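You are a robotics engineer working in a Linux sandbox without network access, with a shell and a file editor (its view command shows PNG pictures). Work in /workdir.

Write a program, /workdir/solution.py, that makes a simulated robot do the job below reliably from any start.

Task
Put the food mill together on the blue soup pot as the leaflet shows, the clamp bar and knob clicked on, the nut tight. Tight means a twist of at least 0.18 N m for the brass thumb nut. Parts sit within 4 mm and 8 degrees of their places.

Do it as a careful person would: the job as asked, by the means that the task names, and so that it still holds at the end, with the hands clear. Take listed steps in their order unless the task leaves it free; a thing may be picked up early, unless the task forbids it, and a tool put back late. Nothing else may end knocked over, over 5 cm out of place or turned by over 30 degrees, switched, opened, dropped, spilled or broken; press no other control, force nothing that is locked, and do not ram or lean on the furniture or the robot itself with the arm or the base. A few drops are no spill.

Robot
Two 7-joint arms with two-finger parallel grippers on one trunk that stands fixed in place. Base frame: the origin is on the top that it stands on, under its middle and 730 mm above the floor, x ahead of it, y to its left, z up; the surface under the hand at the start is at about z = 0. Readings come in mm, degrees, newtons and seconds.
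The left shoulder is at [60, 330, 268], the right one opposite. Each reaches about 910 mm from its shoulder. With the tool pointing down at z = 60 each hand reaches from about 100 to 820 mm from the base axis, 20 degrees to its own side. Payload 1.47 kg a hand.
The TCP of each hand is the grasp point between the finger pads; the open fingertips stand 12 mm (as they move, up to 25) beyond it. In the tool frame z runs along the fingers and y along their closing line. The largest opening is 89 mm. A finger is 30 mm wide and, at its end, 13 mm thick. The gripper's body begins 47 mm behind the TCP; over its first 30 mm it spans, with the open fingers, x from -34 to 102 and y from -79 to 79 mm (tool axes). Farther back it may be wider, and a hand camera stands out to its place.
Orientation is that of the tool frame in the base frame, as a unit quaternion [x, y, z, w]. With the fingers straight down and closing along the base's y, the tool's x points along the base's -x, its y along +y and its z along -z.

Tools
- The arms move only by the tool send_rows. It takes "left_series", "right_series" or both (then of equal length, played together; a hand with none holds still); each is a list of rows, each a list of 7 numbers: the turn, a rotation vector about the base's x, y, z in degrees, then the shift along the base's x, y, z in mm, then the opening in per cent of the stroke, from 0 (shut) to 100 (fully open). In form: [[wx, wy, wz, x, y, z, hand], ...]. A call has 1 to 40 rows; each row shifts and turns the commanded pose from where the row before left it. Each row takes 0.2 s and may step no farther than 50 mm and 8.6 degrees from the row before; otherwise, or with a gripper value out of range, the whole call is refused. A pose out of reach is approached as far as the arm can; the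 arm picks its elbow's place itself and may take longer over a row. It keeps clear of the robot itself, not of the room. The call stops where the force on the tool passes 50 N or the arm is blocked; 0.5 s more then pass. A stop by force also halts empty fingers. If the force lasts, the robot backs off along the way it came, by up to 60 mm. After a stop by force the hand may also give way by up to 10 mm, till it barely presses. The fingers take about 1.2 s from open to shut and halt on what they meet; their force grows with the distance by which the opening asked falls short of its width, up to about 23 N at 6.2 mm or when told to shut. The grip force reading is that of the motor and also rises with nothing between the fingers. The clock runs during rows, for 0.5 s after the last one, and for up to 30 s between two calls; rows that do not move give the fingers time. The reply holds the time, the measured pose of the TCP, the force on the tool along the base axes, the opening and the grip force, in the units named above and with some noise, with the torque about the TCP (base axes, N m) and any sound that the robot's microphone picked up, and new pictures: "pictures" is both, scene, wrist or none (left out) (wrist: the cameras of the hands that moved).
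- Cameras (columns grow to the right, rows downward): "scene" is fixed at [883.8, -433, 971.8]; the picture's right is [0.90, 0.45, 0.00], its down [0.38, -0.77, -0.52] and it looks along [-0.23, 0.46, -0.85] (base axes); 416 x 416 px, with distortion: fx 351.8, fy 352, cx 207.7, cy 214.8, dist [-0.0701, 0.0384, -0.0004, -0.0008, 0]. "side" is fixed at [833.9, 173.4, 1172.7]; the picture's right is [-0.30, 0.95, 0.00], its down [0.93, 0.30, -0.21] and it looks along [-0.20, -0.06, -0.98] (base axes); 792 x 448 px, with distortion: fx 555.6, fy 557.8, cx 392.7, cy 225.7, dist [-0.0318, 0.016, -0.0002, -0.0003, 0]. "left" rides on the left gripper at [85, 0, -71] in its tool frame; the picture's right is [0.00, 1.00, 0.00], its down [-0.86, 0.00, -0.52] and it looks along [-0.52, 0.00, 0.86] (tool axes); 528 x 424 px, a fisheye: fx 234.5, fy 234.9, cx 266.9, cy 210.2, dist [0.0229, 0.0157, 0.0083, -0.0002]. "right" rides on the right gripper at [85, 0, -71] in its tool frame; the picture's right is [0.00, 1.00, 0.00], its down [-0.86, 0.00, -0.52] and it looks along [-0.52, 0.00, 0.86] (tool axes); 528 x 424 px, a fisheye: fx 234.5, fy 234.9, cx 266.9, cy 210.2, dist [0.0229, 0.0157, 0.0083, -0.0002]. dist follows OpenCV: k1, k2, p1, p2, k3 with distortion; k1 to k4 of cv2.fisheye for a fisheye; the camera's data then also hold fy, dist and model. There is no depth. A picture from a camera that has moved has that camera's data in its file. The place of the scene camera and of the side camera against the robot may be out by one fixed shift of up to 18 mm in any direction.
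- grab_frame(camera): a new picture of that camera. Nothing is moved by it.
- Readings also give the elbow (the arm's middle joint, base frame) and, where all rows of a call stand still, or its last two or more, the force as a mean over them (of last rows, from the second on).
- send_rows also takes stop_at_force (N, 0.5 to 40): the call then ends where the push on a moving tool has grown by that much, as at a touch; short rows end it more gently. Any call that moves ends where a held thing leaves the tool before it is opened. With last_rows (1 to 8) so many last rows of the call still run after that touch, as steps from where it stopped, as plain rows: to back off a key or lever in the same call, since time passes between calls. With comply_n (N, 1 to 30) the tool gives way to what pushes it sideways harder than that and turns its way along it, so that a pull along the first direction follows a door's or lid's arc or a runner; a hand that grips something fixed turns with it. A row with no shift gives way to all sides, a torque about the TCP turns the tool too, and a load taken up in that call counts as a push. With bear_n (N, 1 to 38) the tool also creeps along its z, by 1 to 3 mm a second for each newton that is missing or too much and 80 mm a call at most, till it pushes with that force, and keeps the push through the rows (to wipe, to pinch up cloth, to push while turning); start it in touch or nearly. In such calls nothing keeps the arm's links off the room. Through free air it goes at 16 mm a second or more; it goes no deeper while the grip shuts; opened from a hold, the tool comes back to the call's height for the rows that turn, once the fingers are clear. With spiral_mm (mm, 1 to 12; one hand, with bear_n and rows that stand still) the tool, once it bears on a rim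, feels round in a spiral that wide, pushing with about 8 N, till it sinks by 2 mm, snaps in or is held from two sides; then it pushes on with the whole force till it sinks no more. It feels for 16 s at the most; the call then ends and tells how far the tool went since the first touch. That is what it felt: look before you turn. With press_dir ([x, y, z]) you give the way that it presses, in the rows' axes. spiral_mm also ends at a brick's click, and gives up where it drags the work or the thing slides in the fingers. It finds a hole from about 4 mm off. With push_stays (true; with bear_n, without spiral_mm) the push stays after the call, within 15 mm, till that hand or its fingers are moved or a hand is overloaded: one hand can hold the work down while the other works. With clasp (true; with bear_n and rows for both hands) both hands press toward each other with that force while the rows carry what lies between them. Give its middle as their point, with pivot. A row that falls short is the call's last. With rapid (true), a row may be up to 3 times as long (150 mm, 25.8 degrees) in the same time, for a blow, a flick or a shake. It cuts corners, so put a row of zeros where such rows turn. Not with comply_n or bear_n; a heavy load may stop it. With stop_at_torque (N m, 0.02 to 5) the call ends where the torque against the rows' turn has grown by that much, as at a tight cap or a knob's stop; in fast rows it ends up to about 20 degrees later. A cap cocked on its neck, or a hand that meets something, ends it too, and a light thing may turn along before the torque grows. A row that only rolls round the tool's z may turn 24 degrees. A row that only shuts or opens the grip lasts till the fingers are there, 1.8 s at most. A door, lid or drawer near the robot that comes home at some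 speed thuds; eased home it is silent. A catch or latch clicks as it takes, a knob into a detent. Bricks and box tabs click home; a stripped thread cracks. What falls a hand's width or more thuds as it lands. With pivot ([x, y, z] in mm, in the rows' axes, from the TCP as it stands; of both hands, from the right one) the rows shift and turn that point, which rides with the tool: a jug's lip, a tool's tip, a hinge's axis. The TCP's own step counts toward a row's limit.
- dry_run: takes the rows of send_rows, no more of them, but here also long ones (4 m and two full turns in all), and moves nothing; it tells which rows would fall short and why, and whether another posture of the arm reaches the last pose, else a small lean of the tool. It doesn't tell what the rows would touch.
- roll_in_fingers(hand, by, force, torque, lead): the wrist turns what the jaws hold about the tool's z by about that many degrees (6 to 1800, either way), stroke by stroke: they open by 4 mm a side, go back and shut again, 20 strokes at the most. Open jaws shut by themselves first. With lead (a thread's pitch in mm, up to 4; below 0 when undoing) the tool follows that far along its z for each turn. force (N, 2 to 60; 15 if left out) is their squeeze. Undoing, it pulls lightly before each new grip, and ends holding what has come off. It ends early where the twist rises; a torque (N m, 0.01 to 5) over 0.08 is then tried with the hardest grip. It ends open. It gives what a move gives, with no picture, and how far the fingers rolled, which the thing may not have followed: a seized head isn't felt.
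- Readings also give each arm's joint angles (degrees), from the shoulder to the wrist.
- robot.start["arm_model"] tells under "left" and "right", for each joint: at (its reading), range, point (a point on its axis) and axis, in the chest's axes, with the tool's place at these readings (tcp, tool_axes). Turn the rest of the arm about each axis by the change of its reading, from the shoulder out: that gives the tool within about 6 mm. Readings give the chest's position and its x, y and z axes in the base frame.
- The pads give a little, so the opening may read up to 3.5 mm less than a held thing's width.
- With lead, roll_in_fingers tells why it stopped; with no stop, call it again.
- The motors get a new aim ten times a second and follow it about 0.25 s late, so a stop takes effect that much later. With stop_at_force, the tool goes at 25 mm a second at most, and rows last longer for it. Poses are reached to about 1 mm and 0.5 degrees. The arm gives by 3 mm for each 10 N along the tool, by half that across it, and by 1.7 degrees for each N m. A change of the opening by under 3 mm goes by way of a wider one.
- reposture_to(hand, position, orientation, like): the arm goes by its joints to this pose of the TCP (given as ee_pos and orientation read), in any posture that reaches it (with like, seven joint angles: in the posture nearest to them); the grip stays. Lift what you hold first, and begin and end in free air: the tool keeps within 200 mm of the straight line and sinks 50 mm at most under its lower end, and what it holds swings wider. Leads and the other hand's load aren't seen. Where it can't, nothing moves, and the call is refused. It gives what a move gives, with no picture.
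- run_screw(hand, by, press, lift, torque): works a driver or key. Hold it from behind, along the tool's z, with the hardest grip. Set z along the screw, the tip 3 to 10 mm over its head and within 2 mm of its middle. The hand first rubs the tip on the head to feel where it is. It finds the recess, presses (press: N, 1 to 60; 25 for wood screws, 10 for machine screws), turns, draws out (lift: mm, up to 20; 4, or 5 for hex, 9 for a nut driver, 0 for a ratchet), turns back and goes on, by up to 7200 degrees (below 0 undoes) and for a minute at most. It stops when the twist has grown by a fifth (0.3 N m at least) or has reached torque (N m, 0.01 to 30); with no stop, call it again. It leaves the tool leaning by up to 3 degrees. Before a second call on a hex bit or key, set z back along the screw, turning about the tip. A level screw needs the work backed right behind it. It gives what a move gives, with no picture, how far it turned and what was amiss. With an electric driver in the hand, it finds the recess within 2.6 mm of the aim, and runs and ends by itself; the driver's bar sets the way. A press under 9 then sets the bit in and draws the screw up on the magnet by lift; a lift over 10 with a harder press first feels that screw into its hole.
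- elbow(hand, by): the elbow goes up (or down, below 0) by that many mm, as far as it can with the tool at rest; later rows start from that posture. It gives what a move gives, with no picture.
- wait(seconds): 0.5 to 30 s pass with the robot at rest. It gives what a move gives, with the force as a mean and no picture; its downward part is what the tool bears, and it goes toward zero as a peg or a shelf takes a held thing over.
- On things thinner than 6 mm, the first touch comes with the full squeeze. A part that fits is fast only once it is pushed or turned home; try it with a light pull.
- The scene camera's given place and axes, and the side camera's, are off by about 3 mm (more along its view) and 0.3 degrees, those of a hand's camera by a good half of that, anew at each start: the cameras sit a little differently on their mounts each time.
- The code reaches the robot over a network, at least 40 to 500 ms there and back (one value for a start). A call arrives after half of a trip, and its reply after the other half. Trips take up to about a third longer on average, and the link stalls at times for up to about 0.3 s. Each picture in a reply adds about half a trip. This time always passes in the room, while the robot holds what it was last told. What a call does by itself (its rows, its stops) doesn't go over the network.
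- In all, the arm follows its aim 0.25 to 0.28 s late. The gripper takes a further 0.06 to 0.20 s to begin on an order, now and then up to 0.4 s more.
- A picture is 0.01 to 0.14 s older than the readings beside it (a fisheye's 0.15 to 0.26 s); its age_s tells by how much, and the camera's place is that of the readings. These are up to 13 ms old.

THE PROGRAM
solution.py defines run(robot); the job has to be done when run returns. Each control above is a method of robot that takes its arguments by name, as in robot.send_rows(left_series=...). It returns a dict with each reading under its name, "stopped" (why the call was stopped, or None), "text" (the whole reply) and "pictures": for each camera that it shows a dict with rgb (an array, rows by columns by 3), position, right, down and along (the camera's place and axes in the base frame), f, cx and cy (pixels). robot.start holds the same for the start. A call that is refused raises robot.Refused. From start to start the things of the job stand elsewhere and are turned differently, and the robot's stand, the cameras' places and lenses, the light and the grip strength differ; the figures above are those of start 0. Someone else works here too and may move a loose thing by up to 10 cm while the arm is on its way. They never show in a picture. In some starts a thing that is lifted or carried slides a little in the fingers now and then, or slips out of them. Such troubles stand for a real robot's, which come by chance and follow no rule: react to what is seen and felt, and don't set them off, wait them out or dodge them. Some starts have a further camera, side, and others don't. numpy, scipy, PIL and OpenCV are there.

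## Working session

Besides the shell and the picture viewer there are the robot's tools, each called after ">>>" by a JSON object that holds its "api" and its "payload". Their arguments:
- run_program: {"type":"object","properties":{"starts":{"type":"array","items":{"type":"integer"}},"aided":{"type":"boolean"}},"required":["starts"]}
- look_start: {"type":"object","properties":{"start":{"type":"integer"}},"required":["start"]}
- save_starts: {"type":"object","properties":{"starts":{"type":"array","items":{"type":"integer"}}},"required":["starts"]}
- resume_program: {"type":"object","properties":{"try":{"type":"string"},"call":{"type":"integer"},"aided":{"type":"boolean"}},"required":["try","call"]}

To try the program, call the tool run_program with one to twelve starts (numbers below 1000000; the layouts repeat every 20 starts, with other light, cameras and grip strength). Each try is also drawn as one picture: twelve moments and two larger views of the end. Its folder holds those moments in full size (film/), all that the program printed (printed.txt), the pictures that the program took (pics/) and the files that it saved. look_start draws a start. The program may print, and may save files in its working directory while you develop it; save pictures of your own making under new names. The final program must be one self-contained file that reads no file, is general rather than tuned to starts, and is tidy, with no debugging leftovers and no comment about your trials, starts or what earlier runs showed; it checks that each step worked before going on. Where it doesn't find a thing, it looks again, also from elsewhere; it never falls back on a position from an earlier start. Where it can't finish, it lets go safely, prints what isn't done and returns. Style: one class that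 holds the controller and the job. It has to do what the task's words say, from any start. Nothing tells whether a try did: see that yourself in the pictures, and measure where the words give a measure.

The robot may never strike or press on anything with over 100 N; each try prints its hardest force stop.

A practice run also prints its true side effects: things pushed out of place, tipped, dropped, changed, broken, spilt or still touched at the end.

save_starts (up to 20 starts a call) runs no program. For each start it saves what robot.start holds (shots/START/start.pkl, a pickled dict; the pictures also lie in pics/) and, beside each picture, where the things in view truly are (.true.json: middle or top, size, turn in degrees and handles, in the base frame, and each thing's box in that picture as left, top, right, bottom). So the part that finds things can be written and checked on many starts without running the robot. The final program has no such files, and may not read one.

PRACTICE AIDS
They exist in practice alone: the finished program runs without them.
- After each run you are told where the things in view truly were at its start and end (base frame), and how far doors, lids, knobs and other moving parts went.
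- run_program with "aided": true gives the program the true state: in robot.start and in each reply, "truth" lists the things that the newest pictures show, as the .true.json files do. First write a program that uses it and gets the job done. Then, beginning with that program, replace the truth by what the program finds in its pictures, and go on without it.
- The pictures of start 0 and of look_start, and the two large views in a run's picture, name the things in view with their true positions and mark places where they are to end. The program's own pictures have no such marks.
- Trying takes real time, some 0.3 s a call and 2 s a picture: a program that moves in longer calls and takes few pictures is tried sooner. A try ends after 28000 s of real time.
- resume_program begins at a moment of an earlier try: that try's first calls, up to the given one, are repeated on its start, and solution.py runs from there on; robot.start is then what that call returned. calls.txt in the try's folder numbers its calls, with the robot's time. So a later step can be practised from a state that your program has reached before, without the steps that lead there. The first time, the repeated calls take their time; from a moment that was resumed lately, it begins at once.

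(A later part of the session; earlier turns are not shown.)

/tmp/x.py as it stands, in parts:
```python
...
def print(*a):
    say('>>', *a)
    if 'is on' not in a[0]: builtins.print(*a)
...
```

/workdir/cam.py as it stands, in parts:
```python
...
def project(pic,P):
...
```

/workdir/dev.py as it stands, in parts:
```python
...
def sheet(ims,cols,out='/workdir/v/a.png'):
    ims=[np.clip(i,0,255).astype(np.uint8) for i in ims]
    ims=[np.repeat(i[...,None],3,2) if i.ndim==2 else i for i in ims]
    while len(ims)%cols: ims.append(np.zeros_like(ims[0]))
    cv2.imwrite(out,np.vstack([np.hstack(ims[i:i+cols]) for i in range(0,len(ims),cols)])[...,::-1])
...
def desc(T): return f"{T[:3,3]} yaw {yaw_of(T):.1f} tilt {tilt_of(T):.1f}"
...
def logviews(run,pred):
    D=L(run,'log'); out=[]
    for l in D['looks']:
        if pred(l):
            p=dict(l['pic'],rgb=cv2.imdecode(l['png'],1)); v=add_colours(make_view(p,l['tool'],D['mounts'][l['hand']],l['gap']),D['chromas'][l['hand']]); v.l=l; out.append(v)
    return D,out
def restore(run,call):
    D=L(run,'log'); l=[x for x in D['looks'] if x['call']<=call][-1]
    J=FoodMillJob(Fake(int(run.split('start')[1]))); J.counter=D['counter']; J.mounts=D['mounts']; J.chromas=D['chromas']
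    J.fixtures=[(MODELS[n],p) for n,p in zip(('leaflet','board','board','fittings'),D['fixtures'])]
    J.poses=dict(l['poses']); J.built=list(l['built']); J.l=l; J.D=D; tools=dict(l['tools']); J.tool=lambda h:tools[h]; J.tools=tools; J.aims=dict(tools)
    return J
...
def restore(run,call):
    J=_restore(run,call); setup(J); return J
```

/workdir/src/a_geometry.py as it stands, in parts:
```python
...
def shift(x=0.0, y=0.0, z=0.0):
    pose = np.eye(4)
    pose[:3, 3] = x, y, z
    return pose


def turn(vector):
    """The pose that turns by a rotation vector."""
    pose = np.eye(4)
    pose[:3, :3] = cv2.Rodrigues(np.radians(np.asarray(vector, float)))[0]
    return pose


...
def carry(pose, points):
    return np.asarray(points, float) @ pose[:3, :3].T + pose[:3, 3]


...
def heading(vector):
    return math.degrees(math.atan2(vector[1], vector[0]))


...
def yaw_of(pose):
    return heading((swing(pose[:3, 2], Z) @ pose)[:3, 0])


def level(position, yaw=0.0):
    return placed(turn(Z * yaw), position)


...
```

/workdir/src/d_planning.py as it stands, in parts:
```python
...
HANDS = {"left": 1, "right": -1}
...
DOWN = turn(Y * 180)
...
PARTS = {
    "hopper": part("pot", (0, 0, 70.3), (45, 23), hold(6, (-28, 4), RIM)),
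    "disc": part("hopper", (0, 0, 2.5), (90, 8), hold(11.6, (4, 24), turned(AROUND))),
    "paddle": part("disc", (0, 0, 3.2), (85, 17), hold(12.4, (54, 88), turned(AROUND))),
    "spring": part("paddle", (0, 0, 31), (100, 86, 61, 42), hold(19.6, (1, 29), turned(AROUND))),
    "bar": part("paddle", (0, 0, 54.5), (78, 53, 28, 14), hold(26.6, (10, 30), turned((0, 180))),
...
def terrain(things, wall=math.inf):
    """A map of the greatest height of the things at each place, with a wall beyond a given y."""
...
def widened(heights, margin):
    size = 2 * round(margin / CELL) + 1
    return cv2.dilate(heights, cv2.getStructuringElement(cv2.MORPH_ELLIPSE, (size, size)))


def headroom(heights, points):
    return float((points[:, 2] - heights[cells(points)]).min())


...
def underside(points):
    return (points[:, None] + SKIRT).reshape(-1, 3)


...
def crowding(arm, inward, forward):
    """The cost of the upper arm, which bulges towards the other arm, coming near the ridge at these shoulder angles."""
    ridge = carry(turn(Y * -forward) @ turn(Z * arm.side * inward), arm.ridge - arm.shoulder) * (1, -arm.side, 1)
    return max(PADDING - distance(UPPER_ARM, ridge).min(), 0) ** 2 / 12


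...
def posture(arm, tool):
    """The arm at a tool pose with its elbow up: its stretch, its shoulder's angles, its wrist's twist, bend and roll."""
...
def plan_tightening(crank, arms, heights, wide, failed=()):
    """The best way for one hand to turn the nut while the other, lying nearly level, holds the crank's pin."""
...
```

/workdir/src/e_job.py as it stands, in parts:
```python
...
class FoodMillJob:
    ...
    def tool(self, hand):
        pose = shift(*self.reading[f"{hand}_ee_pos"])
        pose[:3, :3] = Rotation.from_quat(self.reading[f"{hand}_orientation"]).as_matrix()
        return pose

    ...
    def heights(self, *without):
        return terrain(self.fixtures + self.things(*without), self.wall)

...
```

View /workdir/runs/038_start65/film.png

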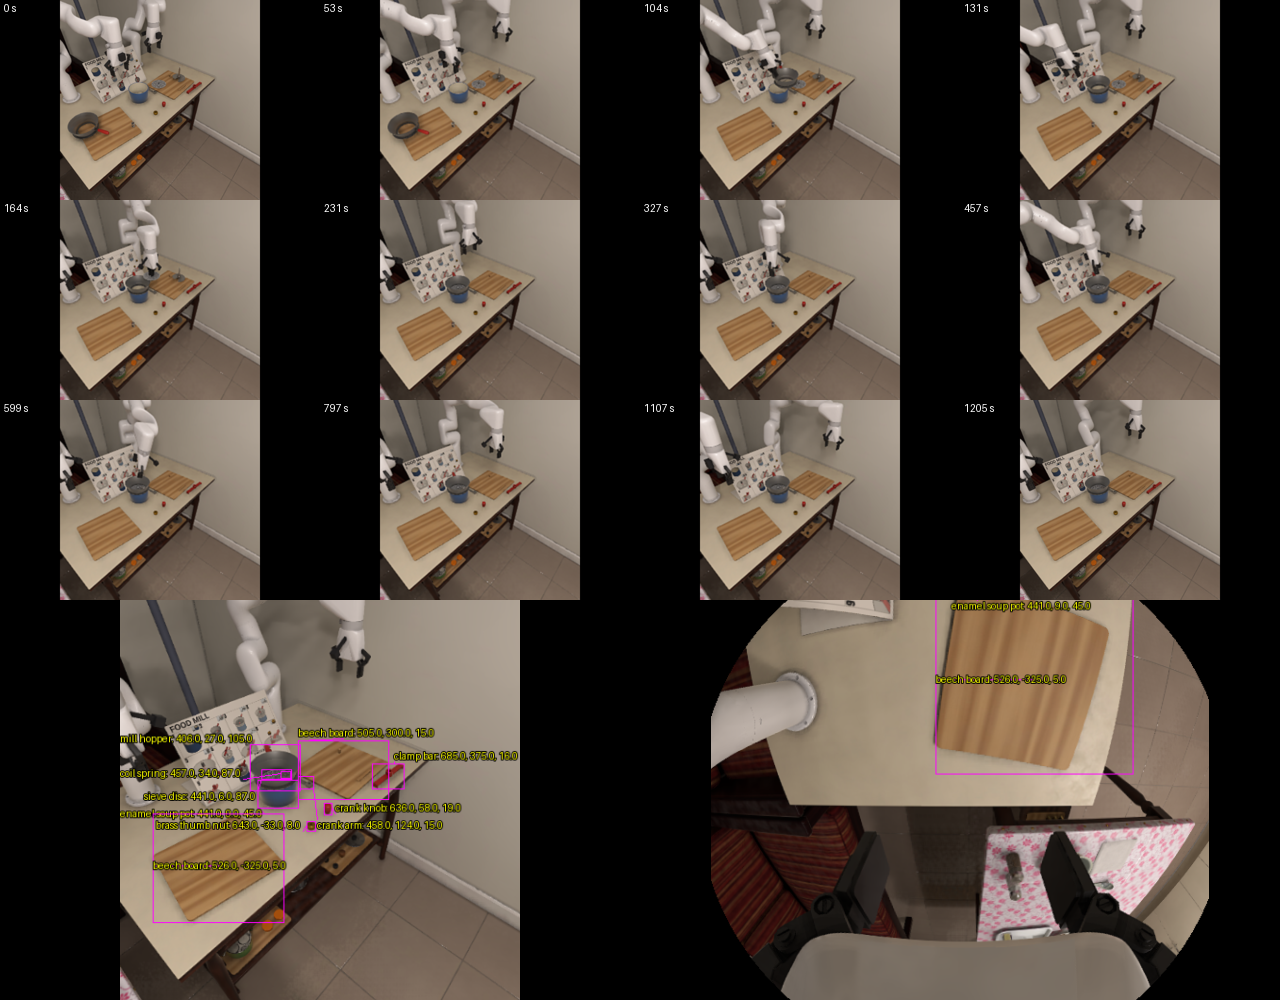

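```bash
cd /workdir; grep -h 'leant\|out of reach\|blocked\|!!' runs/038_*/trace.txt | cut -c1-200; echo; grep -c . runs/038_*/trace.txt; grep -H 'slipped\|APPROACH.*None\|pick_up False\|SITS.*False\|lower False\|HOLD False\|SLID\|SHUT\|final=False' runs/038_*/trace.txt | cut -c1-170 | grep -v start65; echo; cut -c1-220 runs/038_start66/trace.txt | grep 'APPROACH\|steer'; cat runs/038_start66/calls.txt | sed -n 236,246p | cut -c1-250
```

```text
210s #85    ! left hand out of reach, approached as far as the arm can: row 8 (row 8: the arm is stretched; short by 13.0 mm and 0.0 degrees)
469s #241    ! right hand out of reach, approached as far as the arm can: row 5 (row 5: the arm is stretched; short by 7.0 mm and 0.0 degrees)
469s #241    ! the right upper arm leant on something, up to 18 N
470s #242    ! the right upper arm leant on something, up to 16 N
471s #243    ! the right upper arm leant on something, up to 13 N

runs/038_start60/trace.txt:175
runs/038_start61/trace.txt:160
runs/038_start62/trace.txt:162
runs/038_start63/trace.txt:165
runs/038_start64/trace.txt:151
runs/038_start65/trace.txt:151
runs/038_start66/trace.txt:100
runs/038_start67/trace.txt:148
runs/038_start68/trace.txt:155
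runs/038_start69/trace.txt:163
runs/038_start60/trace.txt:316s #151 SITS spring False [0.56, 0.57] [454.5 178.2 112.1] y29.9 t0.7 off [-0.2  1.   5.1] 
runs/038_start60/trace.txt:511s #239 APPROACH crank None
runs/038_start61/trace.txt:852s #370 APPROACH knob right final=False cost 25.1 w25.6 gap 41.6 grip [-20.   0.  20.] pitch 90 goalyaw -94 j [ 6 35  2 95 -4 42 14]
runs/038_start62/trace.txt:365s #192 pick_up False gap 23.4
runs/038_start63/trace.txt:994s #409 lower False [463.7  31.  193.7] y74.9 t0.3 aim [464.3  29.  169.3] y75.0 t0.0
runs/038_start68/trace.txt:162s #63 pick_up False gap 27.8
runs/038_start68/trace.txt:465s #215 pick_up False gap 31.7
runs/038_start68/trace.txt:489s #227 pick_up False gap 23.0
runs/038_start69/trace.txt:290s #141 SITS spring False [0.54, 0.54] [592.9  25.7 112.8] y104.8 t1.5 off [-0.4  1.5  5.8] 
runs/038_start69/trace.txt:385s #185 pick_up False gap 43.0

48s #12     steer left 4 [ 40. -12. -46. 109.  -9.  78. -94.] -> [  8.  -8. -18. 109.  -2.  78. -99.]
58s #19 APPROACH hopper right final=True cost 31.3 w6 gap 22 grip [51.8 61.7 60.5] pitch 18 goalyaw -150 j [ 14  26 -27 101  20  73 -71]
121s #48 APPROACH disc right final=True cost 6.9 w11.6 gap 27.6 grip [-0.  0. 29.] pitch 0 goalyaw -150 j [ 64  46 -18  74  15  62  50]
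170s #77     steer right 3 [ 32. -17. -34. 117. -10.  77. -68.] -> [  8. -14. -13. 117.  -4.  76. -73.]
178s #83 APPROACH paddle left final=True cost 5.9 w12.4 gap 28.4 grip [ 1.2  0.7 78.9] pitch 10 goalyaw 120 j [  2 -17 -18 150   6  47 -94]
247s #116 APPROACH spring right final=True cost 8.2 w19.6 gap 35.6 grip [-2.3 -1.4 30.4] pitch 10 goalyaw 15 j [ 19   6   2 136  16  33 -75]
311s #151 APPROACH bar left final=True cost 10.2 w26.6 gap 42.6 grip [-5.1  0.  34. ] pitch 20 goalyaw 29 j [ 15  24   3 108 -25  56 -58]
367s #185 APPROACH crank left final=True cost 12.8 w7.6 gap 23.6 grip [62.  -0.  28.9] pitch 0 goalyaw 120 j [ 10  26  15 108   5  49 -68]
437s #221 APPROACH nut right final=True cost 12.3 w26.6 gap 42.6 grip [ 4.8  1.3 27.9] pitch 0 goalyaw 120 j [ 32  22   6 111 -16  48 -84]
473s #245     steer right 4 [  25.   60.    6.   21.   -6.  100. -108.] -> [  25.   58.    5.   24.   -5.   98. -108.]
236 462.3 s send_rows
237 463.7 s send_rows
238 464.6 s send_rows
239 466.3 s send_rows
240 467.3 s send_rows
241 468.9 s send_rows
242 470.0 s reposture_to
243 471.1 s reposture_to
244 472.2 s reposture_to
245 473.3 s reposture_to
246 475.0 s send_rows
```

```bash
cd /workdir; cat src/c_vision.py
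```

```text
# --------------------------------------------------------------------------------------- vision

CHANNELS = np.array([[1 / 3, 1 / 3, 1 / 3], [1.2, -1.2, 0], [0.8, 0.8, -1.6]], np.float32)
SPAN = 280


def slopes_of(rgb):
    """The gradients of brightness and colour along columns and rows, as shares of the brightness."""
    smooth = cv2.GaussianBlur(rgb, (0, 0), 0.6) @ CHANNELS.T
    scale = 1 / (cv2.GaussianBlur(smooth[..., 0], (0, 0), 2.0) + 40)[..., None]
    return [cv2.Scharr(smooth, cv2.CV_32F, *order) * scale / 32 for order in ((1, 0), (0, 1))]


def chroma_of(rgb):
    logs = np.log(cv2.GaussianBlur(rgb, (0, 0), 0.8) + 6)
    return logs[..., :2] - logs[..., 1:]


def make_view(picture, tool, mount, gap=None):
    """A hand camera's picture with its pose, its gradients, and the posed solids that cover part of it."""
    rgb, camera = picture["rgb"].astype(np.float32), tool @ mount
    covers = [] if gap is None else [(solid(boxes=finger_boxes(gap, 1), step=50), tool)]
    return SimpleNamespace(rgb=rgb, slopes=slopes_of(rgb), tool=tool, camera=camera, eye=camera[:3, 3], covers=covers,
                           k=picture["dist"], focal=np.array([picture["f"], picture["fy"]]),
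                           centre=np.array([picture["cx"], picture["cy"]]) - 0.5, overhead=None)


def find_mount(pictures):
    """How a hand's camera sits on its tool, from pictures of the open fingers."""
    views = [make_view(picture, shift(), MOUNT) for picture in pictures]
    offset, _ = fit_edges(finger_outline(), shift(), views, (3, 3, 3, 0.1, 0.1, 0.15), (10, 4, 2, 2))
    return inverse(offset) @ MOUNT


def counter_chroma(views):
    """The counter's colour as the camera of these views renders it."""
    grid = np.stack(np.meshgrid(np.arange(280, 660, 8.0), np.arange(-450, 450, 8.0), 0), axis=-1).reshape(-1, 3)
    seen = np.vstack([sample(chroma_of(view.rgb), project(view, grid))[in_sight(view, grid)] for view in views])
    chroma = np.median(seen[seen.sum(axis=1) < np.percentile(seen.sum(axis=1), 20) + 0.2], axis=0)
    for _ in range(8):
        chroma = np.average(seen, axis=0, weights=np.exp(-((seen - chroma) ** 2).sum(axis=1) / 0.04 ** 2) + 1e-12)
    return chroma


def add_colours(view, counter):
    """Give a view its maps of red, brass, grey, wood and fine texture."""
    warm, yellow = np.moveaxis(chroma_of(view.rgb) - counter.astype(np.float32), -1, 0)
    red = np.clip((warm - 0.45) / 0.3, 0, 1)
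    brass = np.clip((yellow - 1.2 * warm - 0.2) / 0.25, 0, 1)
    grey = np.clip((-yellow - 0.015) / 0.05, 0, 1) * (1 - red)
    wood = np.clip((warm + yellow - 0.15) / 0.15, 0, 1) * (1 - red) * (1 - brass)
    gx, gy = (slope[..., 0] for slope in view.slopes)
    xx, xy, yy = (cv2.GaussianBlur(product, (0, 0), 2.5) for product in (gx * gx, gx * gy, gy * gy))
    weaker = np.sqrt(np.maximum(xx + yy - np.hypot(xx - yy, 2 * xy), 0) / 2)
    busy = np.clip((weaker - 0.01) / 0.025, 0, 1) * (1 - red) * (1 - brass) * (1 - wood)
    view.colours = np.dstack([red, brass, grey, wood, busy])
    return view


def project(view, points):
    """The pixels of points in a fisheye view."""
    p = (points - view.eye) @ view.camera[:3, :3]
    radius = np.hypot(p[..., 0], p[..., 1]) + 1e-9
    angle = np.arctan2(radius, p[..., 2])
    square, k = angle * angle, view.k
    bent = angle * (1 + square * (k[0] + square * (k[1] + square * (k[2] + square * k[3]))))
    return p[..., :2] * (bent / radius)[..., None] * view.focal + view.centre


def sample(image, pixels):
    """The image's values at an array of pixels with two or three dimensions."""
    flat = pixels.reshape(len(pixels), -1, 2).astype(np.float32)
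    values = cv2.remap(image, flat, None, cv2.INTER_LINEAR)
    return values.reshape(pixels.shape[:-1] + image.shape[2:])


def in_sight(view, points, others=()):
    """Which of the points lie in the picture, hidden by neither the view's covers nor the others."""
    pixels = project(view, points)
    seen = (np.linalg.norm(pixels - view.centre, axis=1) < 258) & (pixels[:, 1] > 4) & (pixels[:, 1] < 335)
    rays = unit(points - view.eye)
    for model, pose in [*view.covers, *others]:
        towards = carry(pose, model.middle) - view.eye
        near = seen & (towards @ towards - (rays @ towards) ** 2 < model.radius ** 2 + 4)
        if near.any():
            back = inverse(pose)
            seen[near] = ~hidden(model, carry(back, points[near]), carry(back, view.eye))
    return seen


def edge_evidence(model, pose, view, reach, others, pivot):
    """For each visible edge point: how it moves with a shift and a turn, and the edges found across it."""
    points, tangents = visible_edges(model, carry(inverse(pose), view.eye))
    points, tangents = carry(pose, points), tangents @ pose[:3, :3].T
    seen = in_sight(view, points, others)
    if not seen.any():
        return None
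    points, tangents = points[seen], tangents[seen]
    offsets = np.arange(-2 * reach - 1, 2 * reach + 1.5) / 2
    pixels = project(view, points)
    by_axis = (project(view, points[:, None] + 0.1 * np.eye(3)) - pixels[:, None]) * 10
    along = np.einsum("na,nap->np", tangents, by_axis)
    share = np.minimum(np.linalg.norm(along, axis=1) * model.step / 2, 1)
    across = unit(along) @ np.array([[0.0, 1.0], [-1.0, 0.0]])
    motion = np.einsum("nap,np->na", by_axis, across)
    jacobian = np.c_[motion, np.cross(points - pivot, motion) * np.pi / 180]
    probes = pixels[:, None] + offsets[:, None] * across[:, None]
    gx, gy = (sample(slope, probes) for slope in view.slopes)
    square = ((gx * across[:, :1, None] + gy * across[:, 1:, None]) ** 2).sum(axis=2)
    strength = np.sqrt(square) * (square / ((gx * gx + gy * gy).sum(axis=2) + 1e-12)) ** 2
    left, here, right = np.sqrt(square[:, :-2]), np.sqrt(square[:, 1:-1]), np.sqrt(square[:, 2:])
    peak = (here > left) & (here >= right)
    places = offsets[1:-1] + peak * 0.25 * (right - left) / np.maximum(2 * here - left - right, 1e-9)
    strength = strength[:, 1:-1] ** 1.5
    return jacobian, places, peak * strength / (strength + 0.025 ** 1.5), share


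def fit_together(things, views, spread, reaches=(8, 4, 2), others=(), frame=None):
    """Move posed models as one body onto the views' edges.

    spread: how far they may be off along and about the frame's axes (the base's, at the first thing's middle).
    Gives the motion and the share of their edges that the pictures bear out.
    """
    frame = shift(*carry(things[0][1], things[0][0].middle)) if frame is None else frame
    axes = np.kron(np.eye(2), frame[:3, :3])
    prior = axes @ np.diag(1 / np.square(spread)) @ axes.T
    motion, total, score = np.eye(4), np.zeros(6), 0.0
    for reach in reaches:
        pivot = carry(motion, frame[:3, 3])
        moved = [(model, motion @ pose) for model, pose in things]
        found = [edge_evidence(*thing, view, reach, [*others, *moved[:i], *moved[i + 1:]], pivot)
                 for i, thing in enumerate(moved) for view in views]
        if not any(found):
            return motion, 0.0
        jacobian, places, strength, share = (np.concatenate(item) for item in zip(*filter(None, found)))
        change = np.zeros(6)
        for width in np.geomspace(reach / 2, max(reach / 5, 0.6), 8):
            belief = strength * np.exp(-0.5 * ((places - (jacobian @ change)[:, None]) / width) ** 2)
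            mass = belief.sum(axis=1) + 1e-9
            weighted = jacobian.T * (share * mass / (mass + 0.25)) / (6 * width ** 2 + 2)
            change = np.linalg.solve(weighted @ jacobian + prior,
                                     weighted @ ((belief * places).sum(axis=1) / mass) - prior @ total)
        near = strength * np.exp(-0.5 * ((places - (jacobian @ change)[:, None]) / 0.8) ** 2)
        score = float(near.max(axis=1) @ share / (share.sum() + 5))
        motion = shift(*(pivot + change[:3])) @ turn(change[3:]) @ shift(*-pivot) @ motion
        total += change
    return motion, score


def fit_edges(model, pose, views, spread, reaches=(8, 4, 2), others=(), frame=None):
    motion, score = fit_together([(model, pose)], views, spread, reaches, others, frame)
    return motion @ pose, score


def thinned(points, most):
    return points[np.linspace(0, len(points) - 1, min(most, len(points))).astype(int)]


def colour_share(model, pose, views, others=()):
    """How much of the model's patch shows its colour."""
    if model.colour is None:
        return 1.0
    patch = carry(pose, thinned(model.patch, 200))
    values = np.concatenate([sample(view.colours, project(view, patch))[in_sight(view, patch, others), model.colour - RED]
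                             for view in views])
    return float(values.sum() / (len(values) + 10))


def overhead(view):
    """A view's edges in six directions and its colours, as a camera that looks straight down would see them."""
    if view.overhead is None:
        offsets = np.arange(-SPAN, SPAN + 1) / view.focal[0]
        rays = np.stack(np.meshgrid(offsets, offsets, -1.0, indexing="ij"), axis=-1)[:, :, 0]
        pixels = project(view, view.eye + rays)
        gy, gx = slopes_of(sample(view.rgb, pixels))
        xx, xy, yy = ((a * b).sum(axis=2) for a, b in ((gx, gx), (gx, gy), (gy, gy)))
        edges = []
        for angle in np.radians(range(0, 180, 30)):
            square = np.maximum(xx * math.sin(angle) ** 2 - xy * math.sin(2 * angle) + yy * math.cos(angle) ** 2, 0)
            strength = square * (square / (xx + yy + 1e-12)) ** 6
            edges.append(strength / (strength + 0.02 ** 2))
        maps = np.dstack([*edges, sample(view.colours, pixels)])
        view.overhead = (maps * 255).astype(np.uint8), rays[::5, ::5]
    return view.overhead


def layer_maker(views, xs, ys, floor, others, free):
    """Gives a function from a height to the views' mean overhead maps on the free part of a level grid that high."""
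    mask = free(np.stack(np.meshgrid(xs, ys, 0, indexing="ij"), axis=-1).reshape(-1, 3)).reshape(len(xs), len(ys))
    sources = []
    for view in views:
        maps, rays = overhead(view)
        drop = view.eye[2] - floor
        seen = in_sight(view, view.eye + rays.reshape(-1, 3) * drop, others).reshape(rays.shape[:2])
        weight = cv2.resize((seen / (rays * rays).sum(axis=2) ** 2).astype(np.float32), maps.shape[:2]) / drop
        size = int((xs[1] - xs[0]) * view.focal[0] / drop) + 1 | 1
        edges = cv2.dilate(maps[..., :RED].copy(), np.ones((size, size), np.uint8))
        sources.append((view, weight, np.moveaxis(np.dstack([edges, maps[..., RED:]]), -1, 0)))

    @functools.cache
    def layer(z):
        total, mass = np.zeros((BUSY + 1, len(xs), len(ys)), np.float32), np.full((len(xs), len(ys)), 2e-4, np.float32)
        for view, weight, maps in sources:
            scale = view.focal[0] / max(view.eye[2] - z, 1)
            rows, columns = (np.rint((axis - at) * scale + SPAN).astype(int) for axis, at in zip((xs, ys), view.eye))
            i, j = (slice(*np.searchsorted(index, (0, 2 * SPAN))) for index in (rows, columns))
            part = weight[rows[i]][:, columns[j]]
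            total[:, i, j] += maps[:, rows[i]][:, :, columns[j]] * part
            mass[i, j] += part
        return (total * mask / mass).astype(np.uint8)
    return layer


def marks(model, rest):
    """A model lying on z = 0 about the z axis: its pose, and its edges and colour as rows of x, y, z, channel."""
    skin = carry(rest, model.skin)
    pose = shift(*-carry(rest, model.middle)[:2], -skin[:, 2].min()) @ rest
    points, tangents = visible_edges(model, carry(inverse(pose), (1, 1, 400)))
    tangents = tangents @ pose[:3, :3].T
    edges = np.c_[carry(pose, points), np.rint(np.arctan2(tangents[:, 1], tangents[:, 0]) * 6 / np.pi) % 6]
    groups = [thinned(edges[(np.abs(tangents[:, 2]) < 0.9) & (edges[:, 2] < 110)], 50)]
    if model.colour is not None:
        groups.append(np.insert(carry(pose, thinned(model.patch, 24)), 3, model.colour, axis=1))
    return pose, groups


def guesses(model, views, window, floor, others, count, free=lambda points: np.ones(len(points), bool)):
    """The poses, with their middles in a window ((x, x), (y, y)), that match the views best at a rough look."""
    cell, rim = max(3.0, model.step), int(model.radius / max(3.0, model.step)) + 2
    xs, ys = (np.arange(low - rim * cell, high + rim * cell, cell) for low, high in window)
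    layer = layer_maker(views, xs, ys, floor, others, free)
    rows, columns, found = len(xs) - 2 * rim, len(ys) - 2 * rim, []
    for rest in model.rests:
        pose, groups = marks(model, rest)
        score = np.ones((rows, columns), np.float32)
        for group in groups:
            total = np.zeros((rows, columns), np.uint16)
            for i, j, z, channel in np.rint(group / (cell, cell, 4, 1)).astype(int) + (rim, rim, 0, 0):
                total += layer(floor + 4 * z)[channel, i:i + rows, j:j + columns]
            score *= total / np.float32(255 * len(group)) + np.float32(0.1)
        for _ in range(3):
            i, j = np.unravel_index(score.argmax(), score.shape)
            found.append((score[i, j], shift(xs[i + rim], ys[j + rim], floor) @ pose))
            score[max(i - 8, 0):i + 9, max(j - 8, 0):j + 9] = 0
    chosen = []
    for _, pose in sorted(found, key=lambda item: -item[0]):
        close = [other for other in chosen if np.linalg.norm(carry(pose - other, model.middle)) < 40]
        if len(close) < count / 2 and len(chosen) < count and all(misfit(model, pose, other) > 1 for other in close):
            chosen.append(pose)
    return chosen


def misfit(model, a, b):
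    """How far two poses of a model differ, in steps that an edge fit can bridge."""
    return max(np.linalg.norm(carry(a - b, model.middle)) / 8, askew(a, b) / 20)


def best_views(model, pose, views, others, count=3):
    """The views that show most of a model, and largest."""
    skin = carry(pose, thinned(model.skin, 60))
    worth = [in_sight(view, skin, others).mean() ** 2 / np.linalg.norm(skin[0] - view.eye) for view in views]
    return [views[i] for i in np.argsort(worth)[::-1][:count] if worth[i] > 0.15 * max(worth)]


def refine(model, poses, views, spread, others=(), plausible=lambda pose: True):
    """Fit each of the poses; gives the best plausible one and its score."""
    best = None, 0.0
    for pose in poses:
        useful = best_views(model, pose, views, others, 3 if model.radius < 150 else 8)
        if useful:
            pose, score = fit_edges(model, pose, useful, spread, (6, 4, 2, 2), others)
            share = colour_share(model, pose, useful, others)
            score *= min(1, 0.15 + share * (2.5 if model.colour == GREY else 1.4))
            best = (pose, score) if score > best[1] and plausible(pose) else best
    return best
```

```bash
cd /workdir; python - <<'EOF'
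import json,glob
for s in range(20):
    f=glob.glob(f'shots/{s}/pics/*scene*.true.json')
    d=json.load(open(f[0]))
    T=d if isinstance(d,list) else d.get('things',d)
    print(s,[ (t['name'][-7:],t.get('centre',t.get('middle'))) for t in T if 'pot' in t['name'] or 'leaflet' in t['name']])
EOF
ls runs | grep -E 'start(6|26|46|66)$'; grep -h -A12 'SITS spring False' runs/038_start60/trace.txt runs/038_start69/trace.txt | grep -v steer | cut -c1-200
```

```text
0 [('oup pot', [458.0, 177.0, 45.0]), ('leaflet', [221.0, 256.0, 133.0])]
1 [('oup pot', [527.0, -1.0, 45.0]), ('leaflet', [202.0, 28.0, 133.0])]
2 [('oup pot', [498.0, -75.0, 45.0]), ('leaflet', [204.0, -51.0, 133.0])]
3 [('oup pot', [482.0, -32.0, 45.0]), ('leaflet', [222.0, 70.0, 133.0])]
4 [('oup pot', [515.0, -76.0, 45.0]), ('leaflet', [205.0, 33.0, 133.0])]
5 [('oup pot', [441.0, 10.0, 45.0]), ('leaflet', [211.0, 5.0, 133.0])]
6 [('oup pot', [669.0, -30.0, 45.0]), ('leaflet', [236.0, -44.0, 133.0])]
7 [('oup pot', [447.0, 128.0, 45.0]), ('leaflet', [205.0, 54.0, 133.0])]
8 [('oup pot', [456.0, 93.0, 45.0]), ('leaflet', [245.0, 148.0, 133.0])]
9 [('oup pot', [592.0, 24.0, 45.0]), ('leaflet', [218.0, 64.0, 133.0])]
10 [('oup pot', [627.0, -37.0, 45.0]), ('leaflet', [237.0, -150.0, 133.0])]
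11 [('oup pot', [566.0, 69.0, 45.0]), ('leaflet', [214.0, 67.0, 133.0])]
12 [('oup pot', [466.0, 54.0, 45.0]), ('leaflet', [208.0, 33.0, 133.0])]
13 [('oup pot', [447.0, 53.0, 45.0]), ('leaflet', [217.0, 23.0, 133.0])]
14 [('oup pot', [608.0, 64.0, 45.0]), ('leaflet', [240.0, 19.0, 133.0])]
15 [('oup pot', [447.0, 8.0, 45.0]), ('leaflet', [176.0, -34.0, 133.0])]
16 [('oup pot', [504.0, 54.0, 45.0]), ('leaflet', [229.0, 141.0, 133.0])]
17 [('oup pot', [583.0, -75.0, 45.0]), ('leaflet', [225.0, -2.0, 133.0])]
18 [('oup pot', [660.0, -37.0, 45.0]), ('leaflet', [212.0, 16.0, 133.0])]
19 [('oup pot', [506.0, 32.0, 45.0]), ('leaflet', [229.0, 29.0, 133.0])]
010_start6
019_start6
022_start6
024_start6
030_start6
037_start26
038_start66
316s #151 SITS spring False [0.56, 0.57] [454.5 178.2 112.1] y29.9 t0.7 off [-0.2  1.   5.1] 
350s #166 search spring 0.52 104.97639273746593 [454.2 181.  104.6] y0.2 t6.7 
350s #166 APPROACH spring left final=True cost 11.4 w19.6 gap 35.6 grip [ 2.1  3.7 39.2] pitch 10 goalyaw -60 j [ 12  -7   8 128   1  59 -71]
381s #176   grip True moved(tool) [0.  0.1 0.2] [-0.1 -0.  -0.1] [0.52, 0.52, 0.27, 0.29] gap 20.6 
381s #176 pick_up True gap 20.6
387s #180   grip True moved(tool) [0.  0.2 0.2] [-0.1  0.  -0.2] [0.27, 0.29, 0.35, 0.29] gap 20.6 
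387s #180   track True [0.4] [0. 0. 0.] 
387s #180   blade -88.4 
387s #180   measure paddle True [0.29, 0.29, 0.3] [453.5 180.   75.8] y-88.4 t0.5 
401s #188 lower True [453.4 180.6 115.3] y-59.9 t0.6 aim [453.8 180.1 119. ] y-60.0 t0.5
410s #194   track True [0.4] [0. 0. 0.] 
--
290s #141 SITS spring False [0.54, 0.54] [592.9  25.7 112.8] y104.8 t1.5 off [-0.4  1.5  5.8] 
308s #145 search spring 0.55 105.5084940242581 [593.8  23.8 107.2] y-0.0 t2.6 
308s #145 APPROACH spring right final=True cost 10.4 w19.6 gap 35.6 grip [ 3.2  5.5 32.5] pitch 20 goalyaw 90 j [ 31  37   6  69  -5  75 -53]
332s #154   grip True moved(tool) [ 0.  -0.1  0. ] [0.1 0.  0.1] [0.53, 0.55, 0.36, 0.34] gap 20.0 
332s #154 pick_up True gap 20.0
338s #158   grip True moved(tool) [-0.2 -0.  -0.5] [ 0.  0. -0.] [0.36, 0.34, 0.39, 0.48] gap 20.0 
338s #158   track True [0.42] [0. 0. 0.] 
338s #158   blade -105.3 
338s #158   measure paddle True [0.64, 0.14, 0.14] [594.4  23.5  76.6] y-105.3 t0.4 
352s #166 lower True [593.9  24.1 115.2] y89.6 t0.5 aim [594.1  23.7 119. ] y90.0 t0.4
361s #172   track True [0.41] [0. 0. 0.] 
361s #172 SITS spring True [0.55, 0.36] [593.4  24.  106.1] y90.0 t0.8 off [-0.8  0.3 -0.9] 
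361s #172 >> The spring is on.
```

```bash
cd /workdir; grep -h -B3 -A10 'pick_up False' runs/038_start62/trace.txt runs/038_start68/trace.txt runs/038_start69/trace.txt | grep -v steer | cut -c1-200; grep -h -B12 -A22 'lower False' runs/038_start63/trace.txt | grep -v steer | cut -c1-200
```

```text
342s #180 >> The bar is on.
350s #185 search crank 0.48  [705.5  22.   -1.4] y-153.1 t0.0 
350s #185 APPROACH crank left final=True cost 12.6 w7.6 gap 23.6 grip [62.   0.  27.4] pitch 0 goalyaw 105 j [34 52 -7 63  6 65 55]
365s #192 pick_up False gap 23.4
372s #197 search crank 0.57  [705.5  22.6  -1.9] y-153.2 t0.0 
372s #197 APPROACH crank left final=True cost 12.7 w7.6 gap 23.6 grip [62.   0.  28.9] pitch 0 goalyaw 105 j [29 49  1 63 -1 68 12]
388s #205   grip True moved(tool) [ 0.1 -0.3  1.9] [-0.2 -0.8 -0.2] [0.47, 0.47, 0.21, 0.47] gap 7.5 
388s #205 pick_up True gap 7.5
399s #211   grip True moved(tool) [ 0.2 -0.2 -0.4] [0.3 0.4 0.2] [0.57, 0.59, 0.58, 0.57] gap 7.5 
399s #211   track True [0.49] [0. 0. 0.] 
399s #211   blade 105.3 
399s #211   measure paddle True [0.66, 0.1, 0.11] [501.1 -72.9  76.5] y105.3 t0.5 
408s #217     guarded False left [ 0.4 -0.6  2.7] F [-1.3, 0.1, 0.1] part [500.9 -74.  162.8] y105.3 t0.6
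408s #217 lower True [500.9 -74.  162.8] y105.3 t0.6 aim [500.4 -73.5 164. ] y105.3 t0.5
--
147s #56 search disc 0.47  [437.6 267.9   7.1] y-0.0 t0.0 
147s #56 APPROACH disc left final=True cost 5.6 w11.6 gap 27.6 grip [-0. -0. 29.] pitch 0 goalyaw 105 j [ 18  -3  -9 145   0  38 -30]
162s #63 pick_up False gap 27.8
172s #69 search disc 0.83  [493.9 306.8   8.1] y-0.0 t0.0 
181s #73 search disc 0.83  [492.9 306.9   7.3] y-179.9 t0.0 
181s #73 APPROACH disc left final=True cost 5.5 w11.6 gap 27.6 grip [-0.  0. 29.] pitch 0 goalyaw -120 j [  7   5  -4 135   0  39  33]
194s #80   grip True moved(tool) [-0.  -0.4  0.9] [ 0.6 -0.4 -0.1] [0.79, 0.79, 0.79, 0.79] gap 11.5 
194s #80 pick_up True gap 11.5
204s #85   grip True moved(tool) [-0.1  0.1  0.2] [-0.4 -0.1 -0. ] [0.72, 0.72, 0.71, 0.7] gap 11.5 
204s #85   track True [0.51] [0. 0. 0.] 
204s #85   measure hopper True [0.53] [454.7  92.7  70.2] y15.4 t0.1 
213s #89     guarded False left [ 0.1 -0.6  3.8] F [0.1, 0.9, -0.5] part [454.8  92.1  72.6] y-120.1 t0.2
213s #89 lower True [454.8  92.1  72.6] y-120.1 t0.2 aim [454.7  92.7  72.8] y-120.0 t0.1
--
446s #207 search crank 0.56  [687.7 352.   -0.9] y89.4 t0.0 
446s #207 APPROACH crank left final=True cost 11.1 w22 gap 31 grip [ 0.  -0.  26.6] pitch 0 goalyaw -75 j [  0  41 -10  83   8  57  16]
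462s #213     guarded False left [ 0.5 -0.2  4.9] F [-0.4, 0.0, 2.5] None
465s #215 pick_up False gap 31.7
473s #220 search crank 0.52  [687.8 351.4  -1.1] y89.1 t0.0 
473s #220 APPROACH crank left final=True cost 12.0 w7.6 gap 23.6 grip [62.  -0.  27.4] pitch 0 goalyaw -75 j [  8  42 -21  83  17  58  72]
489s #227 pick_up False gap 23.0
498s #232 search crank 0.56  [686.4 350.7  -2. ] y89.5 t0.0 
498s #232 APPROACH crank left final=True cost 12.1 w7.6 gap 23.6 grip [62.  -0.  28.9] pitch 0 goalyaw -75 j [  2  41 -13  83  10  57  31]
513s #239   grip True moved(tool) [0.2 0.3 0.6] [ 0.5 -0.9 -0.7] [0.55, 0.56, 0.44, 0.52] gap 7.9 
513s #239 pick_up True gap 7.9
529s #246   grip True moved(tool) [-0.1  0.1  0.2] [ 0.4 -0.2 -0.2] [0.55, 0.35, 0.51, 0.41] gap 7.9 
529s #246   track True [0.5] [0. 0. 0.] 
529s #246   blade -74.0 
529s #246   measure paddle True [0.57, 0.18, 0.18] [456.5  94.1  75.8] y-74.0 t0.7 
539s #252     guarded False left [ 0.5 -0.1  3.3] F [1.5, 0.0, 0.9] part [455.9  93.8 163.6] y-73.9 t0.9
539s #252 lower True [455.9  93.8 163.6] y-73.9 t0.9 aim [455.4  93.8 164. ] y-74.0 t0.7
--
375s #180 search bar 0.71  [524.4 470.6   6.7] y131.1 t0.0 
375s #180 APPROACH bar left final=True cost 5.4 w26.6 gap 42.6 grip [-0.   0.  33.4] pitch 0 goalyaw 164 j [ -1  14 -16 124   6  43 -70]
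382s #183     guarded False left [0.1 0.7 1.9] F [-0.4, -0.2, 0.8] None
385s #185 pick_up False gap 43.0
399s #195 search bar 0.61  [526.  417.2   6.7] y127.5 t0.0 
408s #199 search bar 0.65  [525.7 418.    7.2] y127.6 t0.0 
408s #199 APPROACH bar left final=True cost 6.0 w26.6 gap 42.6 grip [ 0.  -0.  33.4] pitch 0 goalyaw -16 j [ 13  13 -24 126   8  43 111]
420s #206   grip True moved(tool) [0.8 0.6 0.8] [-0.9  0.5 -0.5] [0.78, 0.78, 0.77, 0.74] gap 26.5 
420s #206 pick_up True gap 26.5
434s #213   grip True moved(tool) [ 0.1 -0.3  2.8] [ 0.2 -0.   0.4] [0.8, 0.8, 0.79, 0.79] gap 26.5 
434s #213   track True [0.41] [0. 0. 0.] 
434s #213   blade -106.1 
434s #213   measure paddle True [0.09, 0.11, 0.11] [593.   24.6  76.1] y-106.1 t0.7 
965s #389     guarded False left [ 0.1  0.5 28.5] F [0.3, 0.0, 1.0] part [464.5  29.5 193.8] y75.1 t0.1
968s #391     guarded False left [ 0.3  0.3 28.7] F [0.7, 0.4, 0.6] part [464.1  28.8 194. ] y74.8 t0.1
969s #392   grip True moved(tool) [-0.  0.  0.] [-0. -0. -0.] [0.77, 0.76, 0.75, 0.75] gap 25.9 
972s #394     guarded False left [ 0.2  0.4 28.4] F [0.4, 0.6, 0.2] part [465.7  29.4 193.7] y74.8 t0.1
975s #396     guarded False left [-0.8 -0.5 28.2] F [0.7, 0.7, -0.2] part [462.5  27.7 193.5] y75.3 t0.4
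978s #398     guarded False left [ 0.5 -0.2 28.8] F [-0.1, 0.9, 0.7] part [465.   27.8 194.1] y74.9 t0.2
981s #400     guarded False left [-0.2  0.5 28.5] F [-0.4, 0.3, 0.3] part [462.8  29.8 193.8] y74.9 t0.3
982s #401   grip True moved(tool) [ 0. -0. -0.] [ 0.1  0.1 -0. ] [0.77, 0.76, 0.75, 0.75] gap 25.9 
985s #403     guarded False left [ 0.1 -0.4 28.4] F [-0.4, 1.2, 1.4] part [463.8  27.5 193.7] y75.4 t0.2
988s #405     guarded False left [ 0.4 -0.4 28.6] F [-0.2, 0.8, 2.0] part [465.6  30.  193.9] y74.9 t0.2
991s #407     guarded False left [-0.5  0.8 28.3] F [-0.3, -0.6, 0.8] part [462.4  29.5 193.6] y74.9 t0.2
994s #409     guarded False left [-0.3  0.4 28.4] F [0.0, -0.2, 0.2] part [463.7  31.  193.7] y74.9 t0.3
994s #409 lower False [463.7  31.  193.7] y74.9 t0.3 aim [464.3  29.  169.3] y75.0 t0.0
1001s #414   grip True moved(tool) [ 0.3 -0.1  0. ] [ 0.2  0.8 -0. ] [0.77, 0.77, 0.75, 0.74] gap 25.9 
1001s #414   track True [0.48] [0. 0. 0.] 
1001s #414   measure crank True [0.49, 0.46, 0.51] [478.5 -31.6 164.4] y99.5 t0.1 
1010s #418    ! heard: snap
1010s #418     guarded False left [0.1 0.8 3.5] F [-0.3, 0.6, 0.2] part [468.5  30.3 168.8] y74.9 t0.3
1010s #418 lower True [468.5  30.3 168.8] y74.9 t0.3 aim [468.3  29.5 169.3] y75.0 t0.1
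1020s #424   track True [0.53] [0. 0. 0.] 
1020s #424 SITS knob True [0.82, 0.83] [468.4  29.5 169.2] y74.9 t0.3 off [ 0.3  0.1 -0.1] 
1020s #424 >> The knob is on.
1042s #436   track True [0.5] [0. 0. 0.] 
1042s #436   measure bar True [0.69] [479.1 -31.6 131.4] y14.5 t0.1 
1042s #436   measure crank True [0.6, 0.6, 0.6] [478.9 -31.4 165.5] y99.5 t0.1 
1042s #436   measure knob True [0.75] [469.   29.1 170.4] y99.5 t0.1 
1042s #436   blade 93.8 
1042s #436 INSPECT [ 2.  -0.4] [ 2.4 -0.4] 7.9
1087s #460   track True [0.51] [0. 0. 0.] 
1087s #460   measure bar True [0.7] [481.1 -32.3 131.3] y14.6 t0.0 
1087s #460   measure crank True [0.55, 0.54, 0.55] [481.7 -32.8 165.6] y108.2 t0.2 
1087s #460   measure knob True [0.77] [462.4  25.3 170.4] y108.2 t0.0 
1087s #460   blade 103.1 
1087s #460 INSPECT [-0.   0.4] [-0.4  1. ] -1.1
1087s #460 NUT end 
```

```bash
cd /workdir; cat > t64.py <<'EOF'
from dev import *
J=restore('038_start66',249)
J.poses=dict(J.D['poses']); J.built=list(PARTS)[:-1]+['pot']
crank=J.poses['crank']; print(desc(crank))
H=J.heights(); arms=J.arms
def show(tag,arm,pose):
    up=posture(arm,pose); print('   ',tag,f'stretch {up.stretch:.0f} bend {up.bend:.0f} twist {up.twist:.0f} roll {up.roll:.0f} head {headroom(H,underside(up.bones)):.0f} crowd {crowding(arm,up.inward,up.forward):.1f} inward {up.inward:.0f} fwd {up.forward:.0f}')
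for turner,holder in itertools.permutations(HANDS):
    print(turner,'turns', arms[turner].shoulder)
    over=carry(crank,(0,0,45)); twist=level(over,heading(over-arms[turner].shoulder)+180)@DOWN
    show('twist',arms[turner],twist); show('twist+25',arms[turner],shift(z=25)@twist); show('twist+45',arms[turner],shift(z=45)@twist)
    for bearing,lean in itertools.product((0,30,-30),(75,)):
        hold=(level(carry(crank,(62,0,26)),yaw_of(crank)+bearing)@turn(Y*lean)@turn(Z*180)@DOWN@shift(z=-14))
        show(f'hold {bearing}',arms[holder],hold)
print(plan_tightening(crank,arms,H,widened(terrain(J.fixtures),30)).cost)
print(plan_tightening(level((669,-30,164),120),arms,H,widened(terrain(J.fixtures),30)).cost)
EOF
python t64.py; grep -h 'HOLD\|leant\|out of reach' runs/030_start6/trace.txt runs/037_start26/trace.txt runs/024_start6/trace.txt runs/03*_start18/trace.txt runs/03*_start58/trace.txt| cut -c1-200
```

```text
[672.41 -32.48 164.3 ] yaw 119.3 tilt 3.5
left turns [ 60.1 330.  268.1]
    twist stretch 660 bend 94 twist 0 roll 0 head 101 crowd 0.0 inward 31 fwd 63
    twist+25 stretch 668 bend 96 twist 0 roll -0 head 126 crowd 0.0 inward 31 fwd 61
    twist+45 stretch 675 bend 97 twist 0 roll 0 head 146 crowd 0.0 inward 31 fwd 60
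    hold 0 stretch 665 bend 109 twist 69 roll 71 head 9 crowd 147.2 inward 53 fwd 79
    hold 30 stretch 546 bend 74 twist 83 roll 53 head 145 crowd 0.0 inward 51 fwd 41
    hold -30 stretch 790 bend 132 twist 58 roll 59 head 52 crowd 158.0 inward 49 fwd 78
right turns [  60.1 -330.   268.1]
    twist stretch 633 bend 83 twist 0 roll 0 head 101 crowd 0.0 inward 26 fwd 49
    twist+25 stretch 641 bend 88 twist 0 roll 0 head 126 crowd 0.0 inward 26 fwd 51
    twist+45 stretch 648 bend 95 twist 0 roll 0 head 146 crowd 2.7 inward 26 fwd 55
    hold 0 stretch 445 bend 50 twist 117 roll 37 head 161 crowd 0.0 inward 16 fwd 22
    hold 30 stretch 429 bend 33 twist 174 roll 4 head 169 crowd 0.0 inward 27 fwd 18
    hold -30 stretch 531 bend 75 twist 83 roll 51 head 161 crowd 0.0 inward 7 fwd 38
inf
9.263959311572934
657s #311 HOLD True left 8.3 gap 11.4 [ 13.  22.   1. 118. 114.  52.  38.]
574s #269 HOLD True left 9.3 gap 7.6 [  9.  32.   0. 103.  92.  66.  47.]
653s #285    ! right hand out of reach, approached as far as the arm can: row 4 (row 4: the arm is stretched; short by 6.0 mm and 0.0 degrees)
653s #285    ! the right upper arm leant on something, up to 26 N
655s #286    ! the right upper arm leant on something, up to 26 N
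656s #287    ! the right upper arm leant on something, up to 24 N
658s #288    ! the right upper arm leant on something, up to 22 N
733s #304    ! right hand out of reach, approached as far as the arm can: row 5 (row 5: the arm is stretched; short by 4.0 mm and 0.0 degrees)
685s #291 HOLD True left 9.7 gap 8.2 [ 10.  26.   3. 113. 100.  60.  43.]
```

```bash
cd /workdir; grep -H 'out of reach' runs/038_*/trace.txt | cut -c1-80; cat > t65.py <<'EOF'
from dev import *
D,V=logviews('038_start65',lambda l:88<=l['call']<=127)
print([(v.l['call'],v.l['hand'],v.tool[:3,3].round()) for v in V])
ims=[]
for v in V:
    im=v.rgb.copy(); u=project(v,np.array([[356,61,28.]]))[0]; cv2.circle(im,tuple(int(x) for x in u),45,(0,255,0),1); cv2.putText(im,f"{v.l['call']} {v.l['hand']}",(5,20),0,.6,(255,255,0),1); ims.append(im[:350])
sheet(ims[:12],3)
EOF
python t65.py; sed -n 90,98p runs/038_start65/calls.txt
```

```text
runs/038_start63/trace.txt:210s #85    ! left hand out of reach, approached as f
runs/038_start66/trace.txt:469s #241    ! right hand out of reach, approached as
[(91, 'left', array([514., 398., 110.])), (95, 'left', array([403.,  76., 236.])), (105, 'left', array([419., 435., 340.])), (105, 'right', array([ 421., -406.,  341.])), (107, 'left', array([571., 129., 290.])), (107, 'right', array([ 471., -400.,  290.])), (109, 'left', array([470., 288., 290.])), (109, 'right', array([ 570., -230.,  291.])), (111, 'left', array([571., 450., 290.])), (111, 'right', array([469., -61., 290.])), (118, 'left', array([462.,  23., 235.])), (122, 'left', array([423.,  25., 235.])), (126, 'left', array([431., -13., 235.]))]
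90 214.9 s send_rows
91 215.9 s send_rows
92 219.2 s send_rows
93 221.9 s send_rows
94 224.4 s send_rows
95 225.4 s send_rows
96 227.3 s send_rows
97 229.1 s send_rows
98 231.1 s send_rows
```

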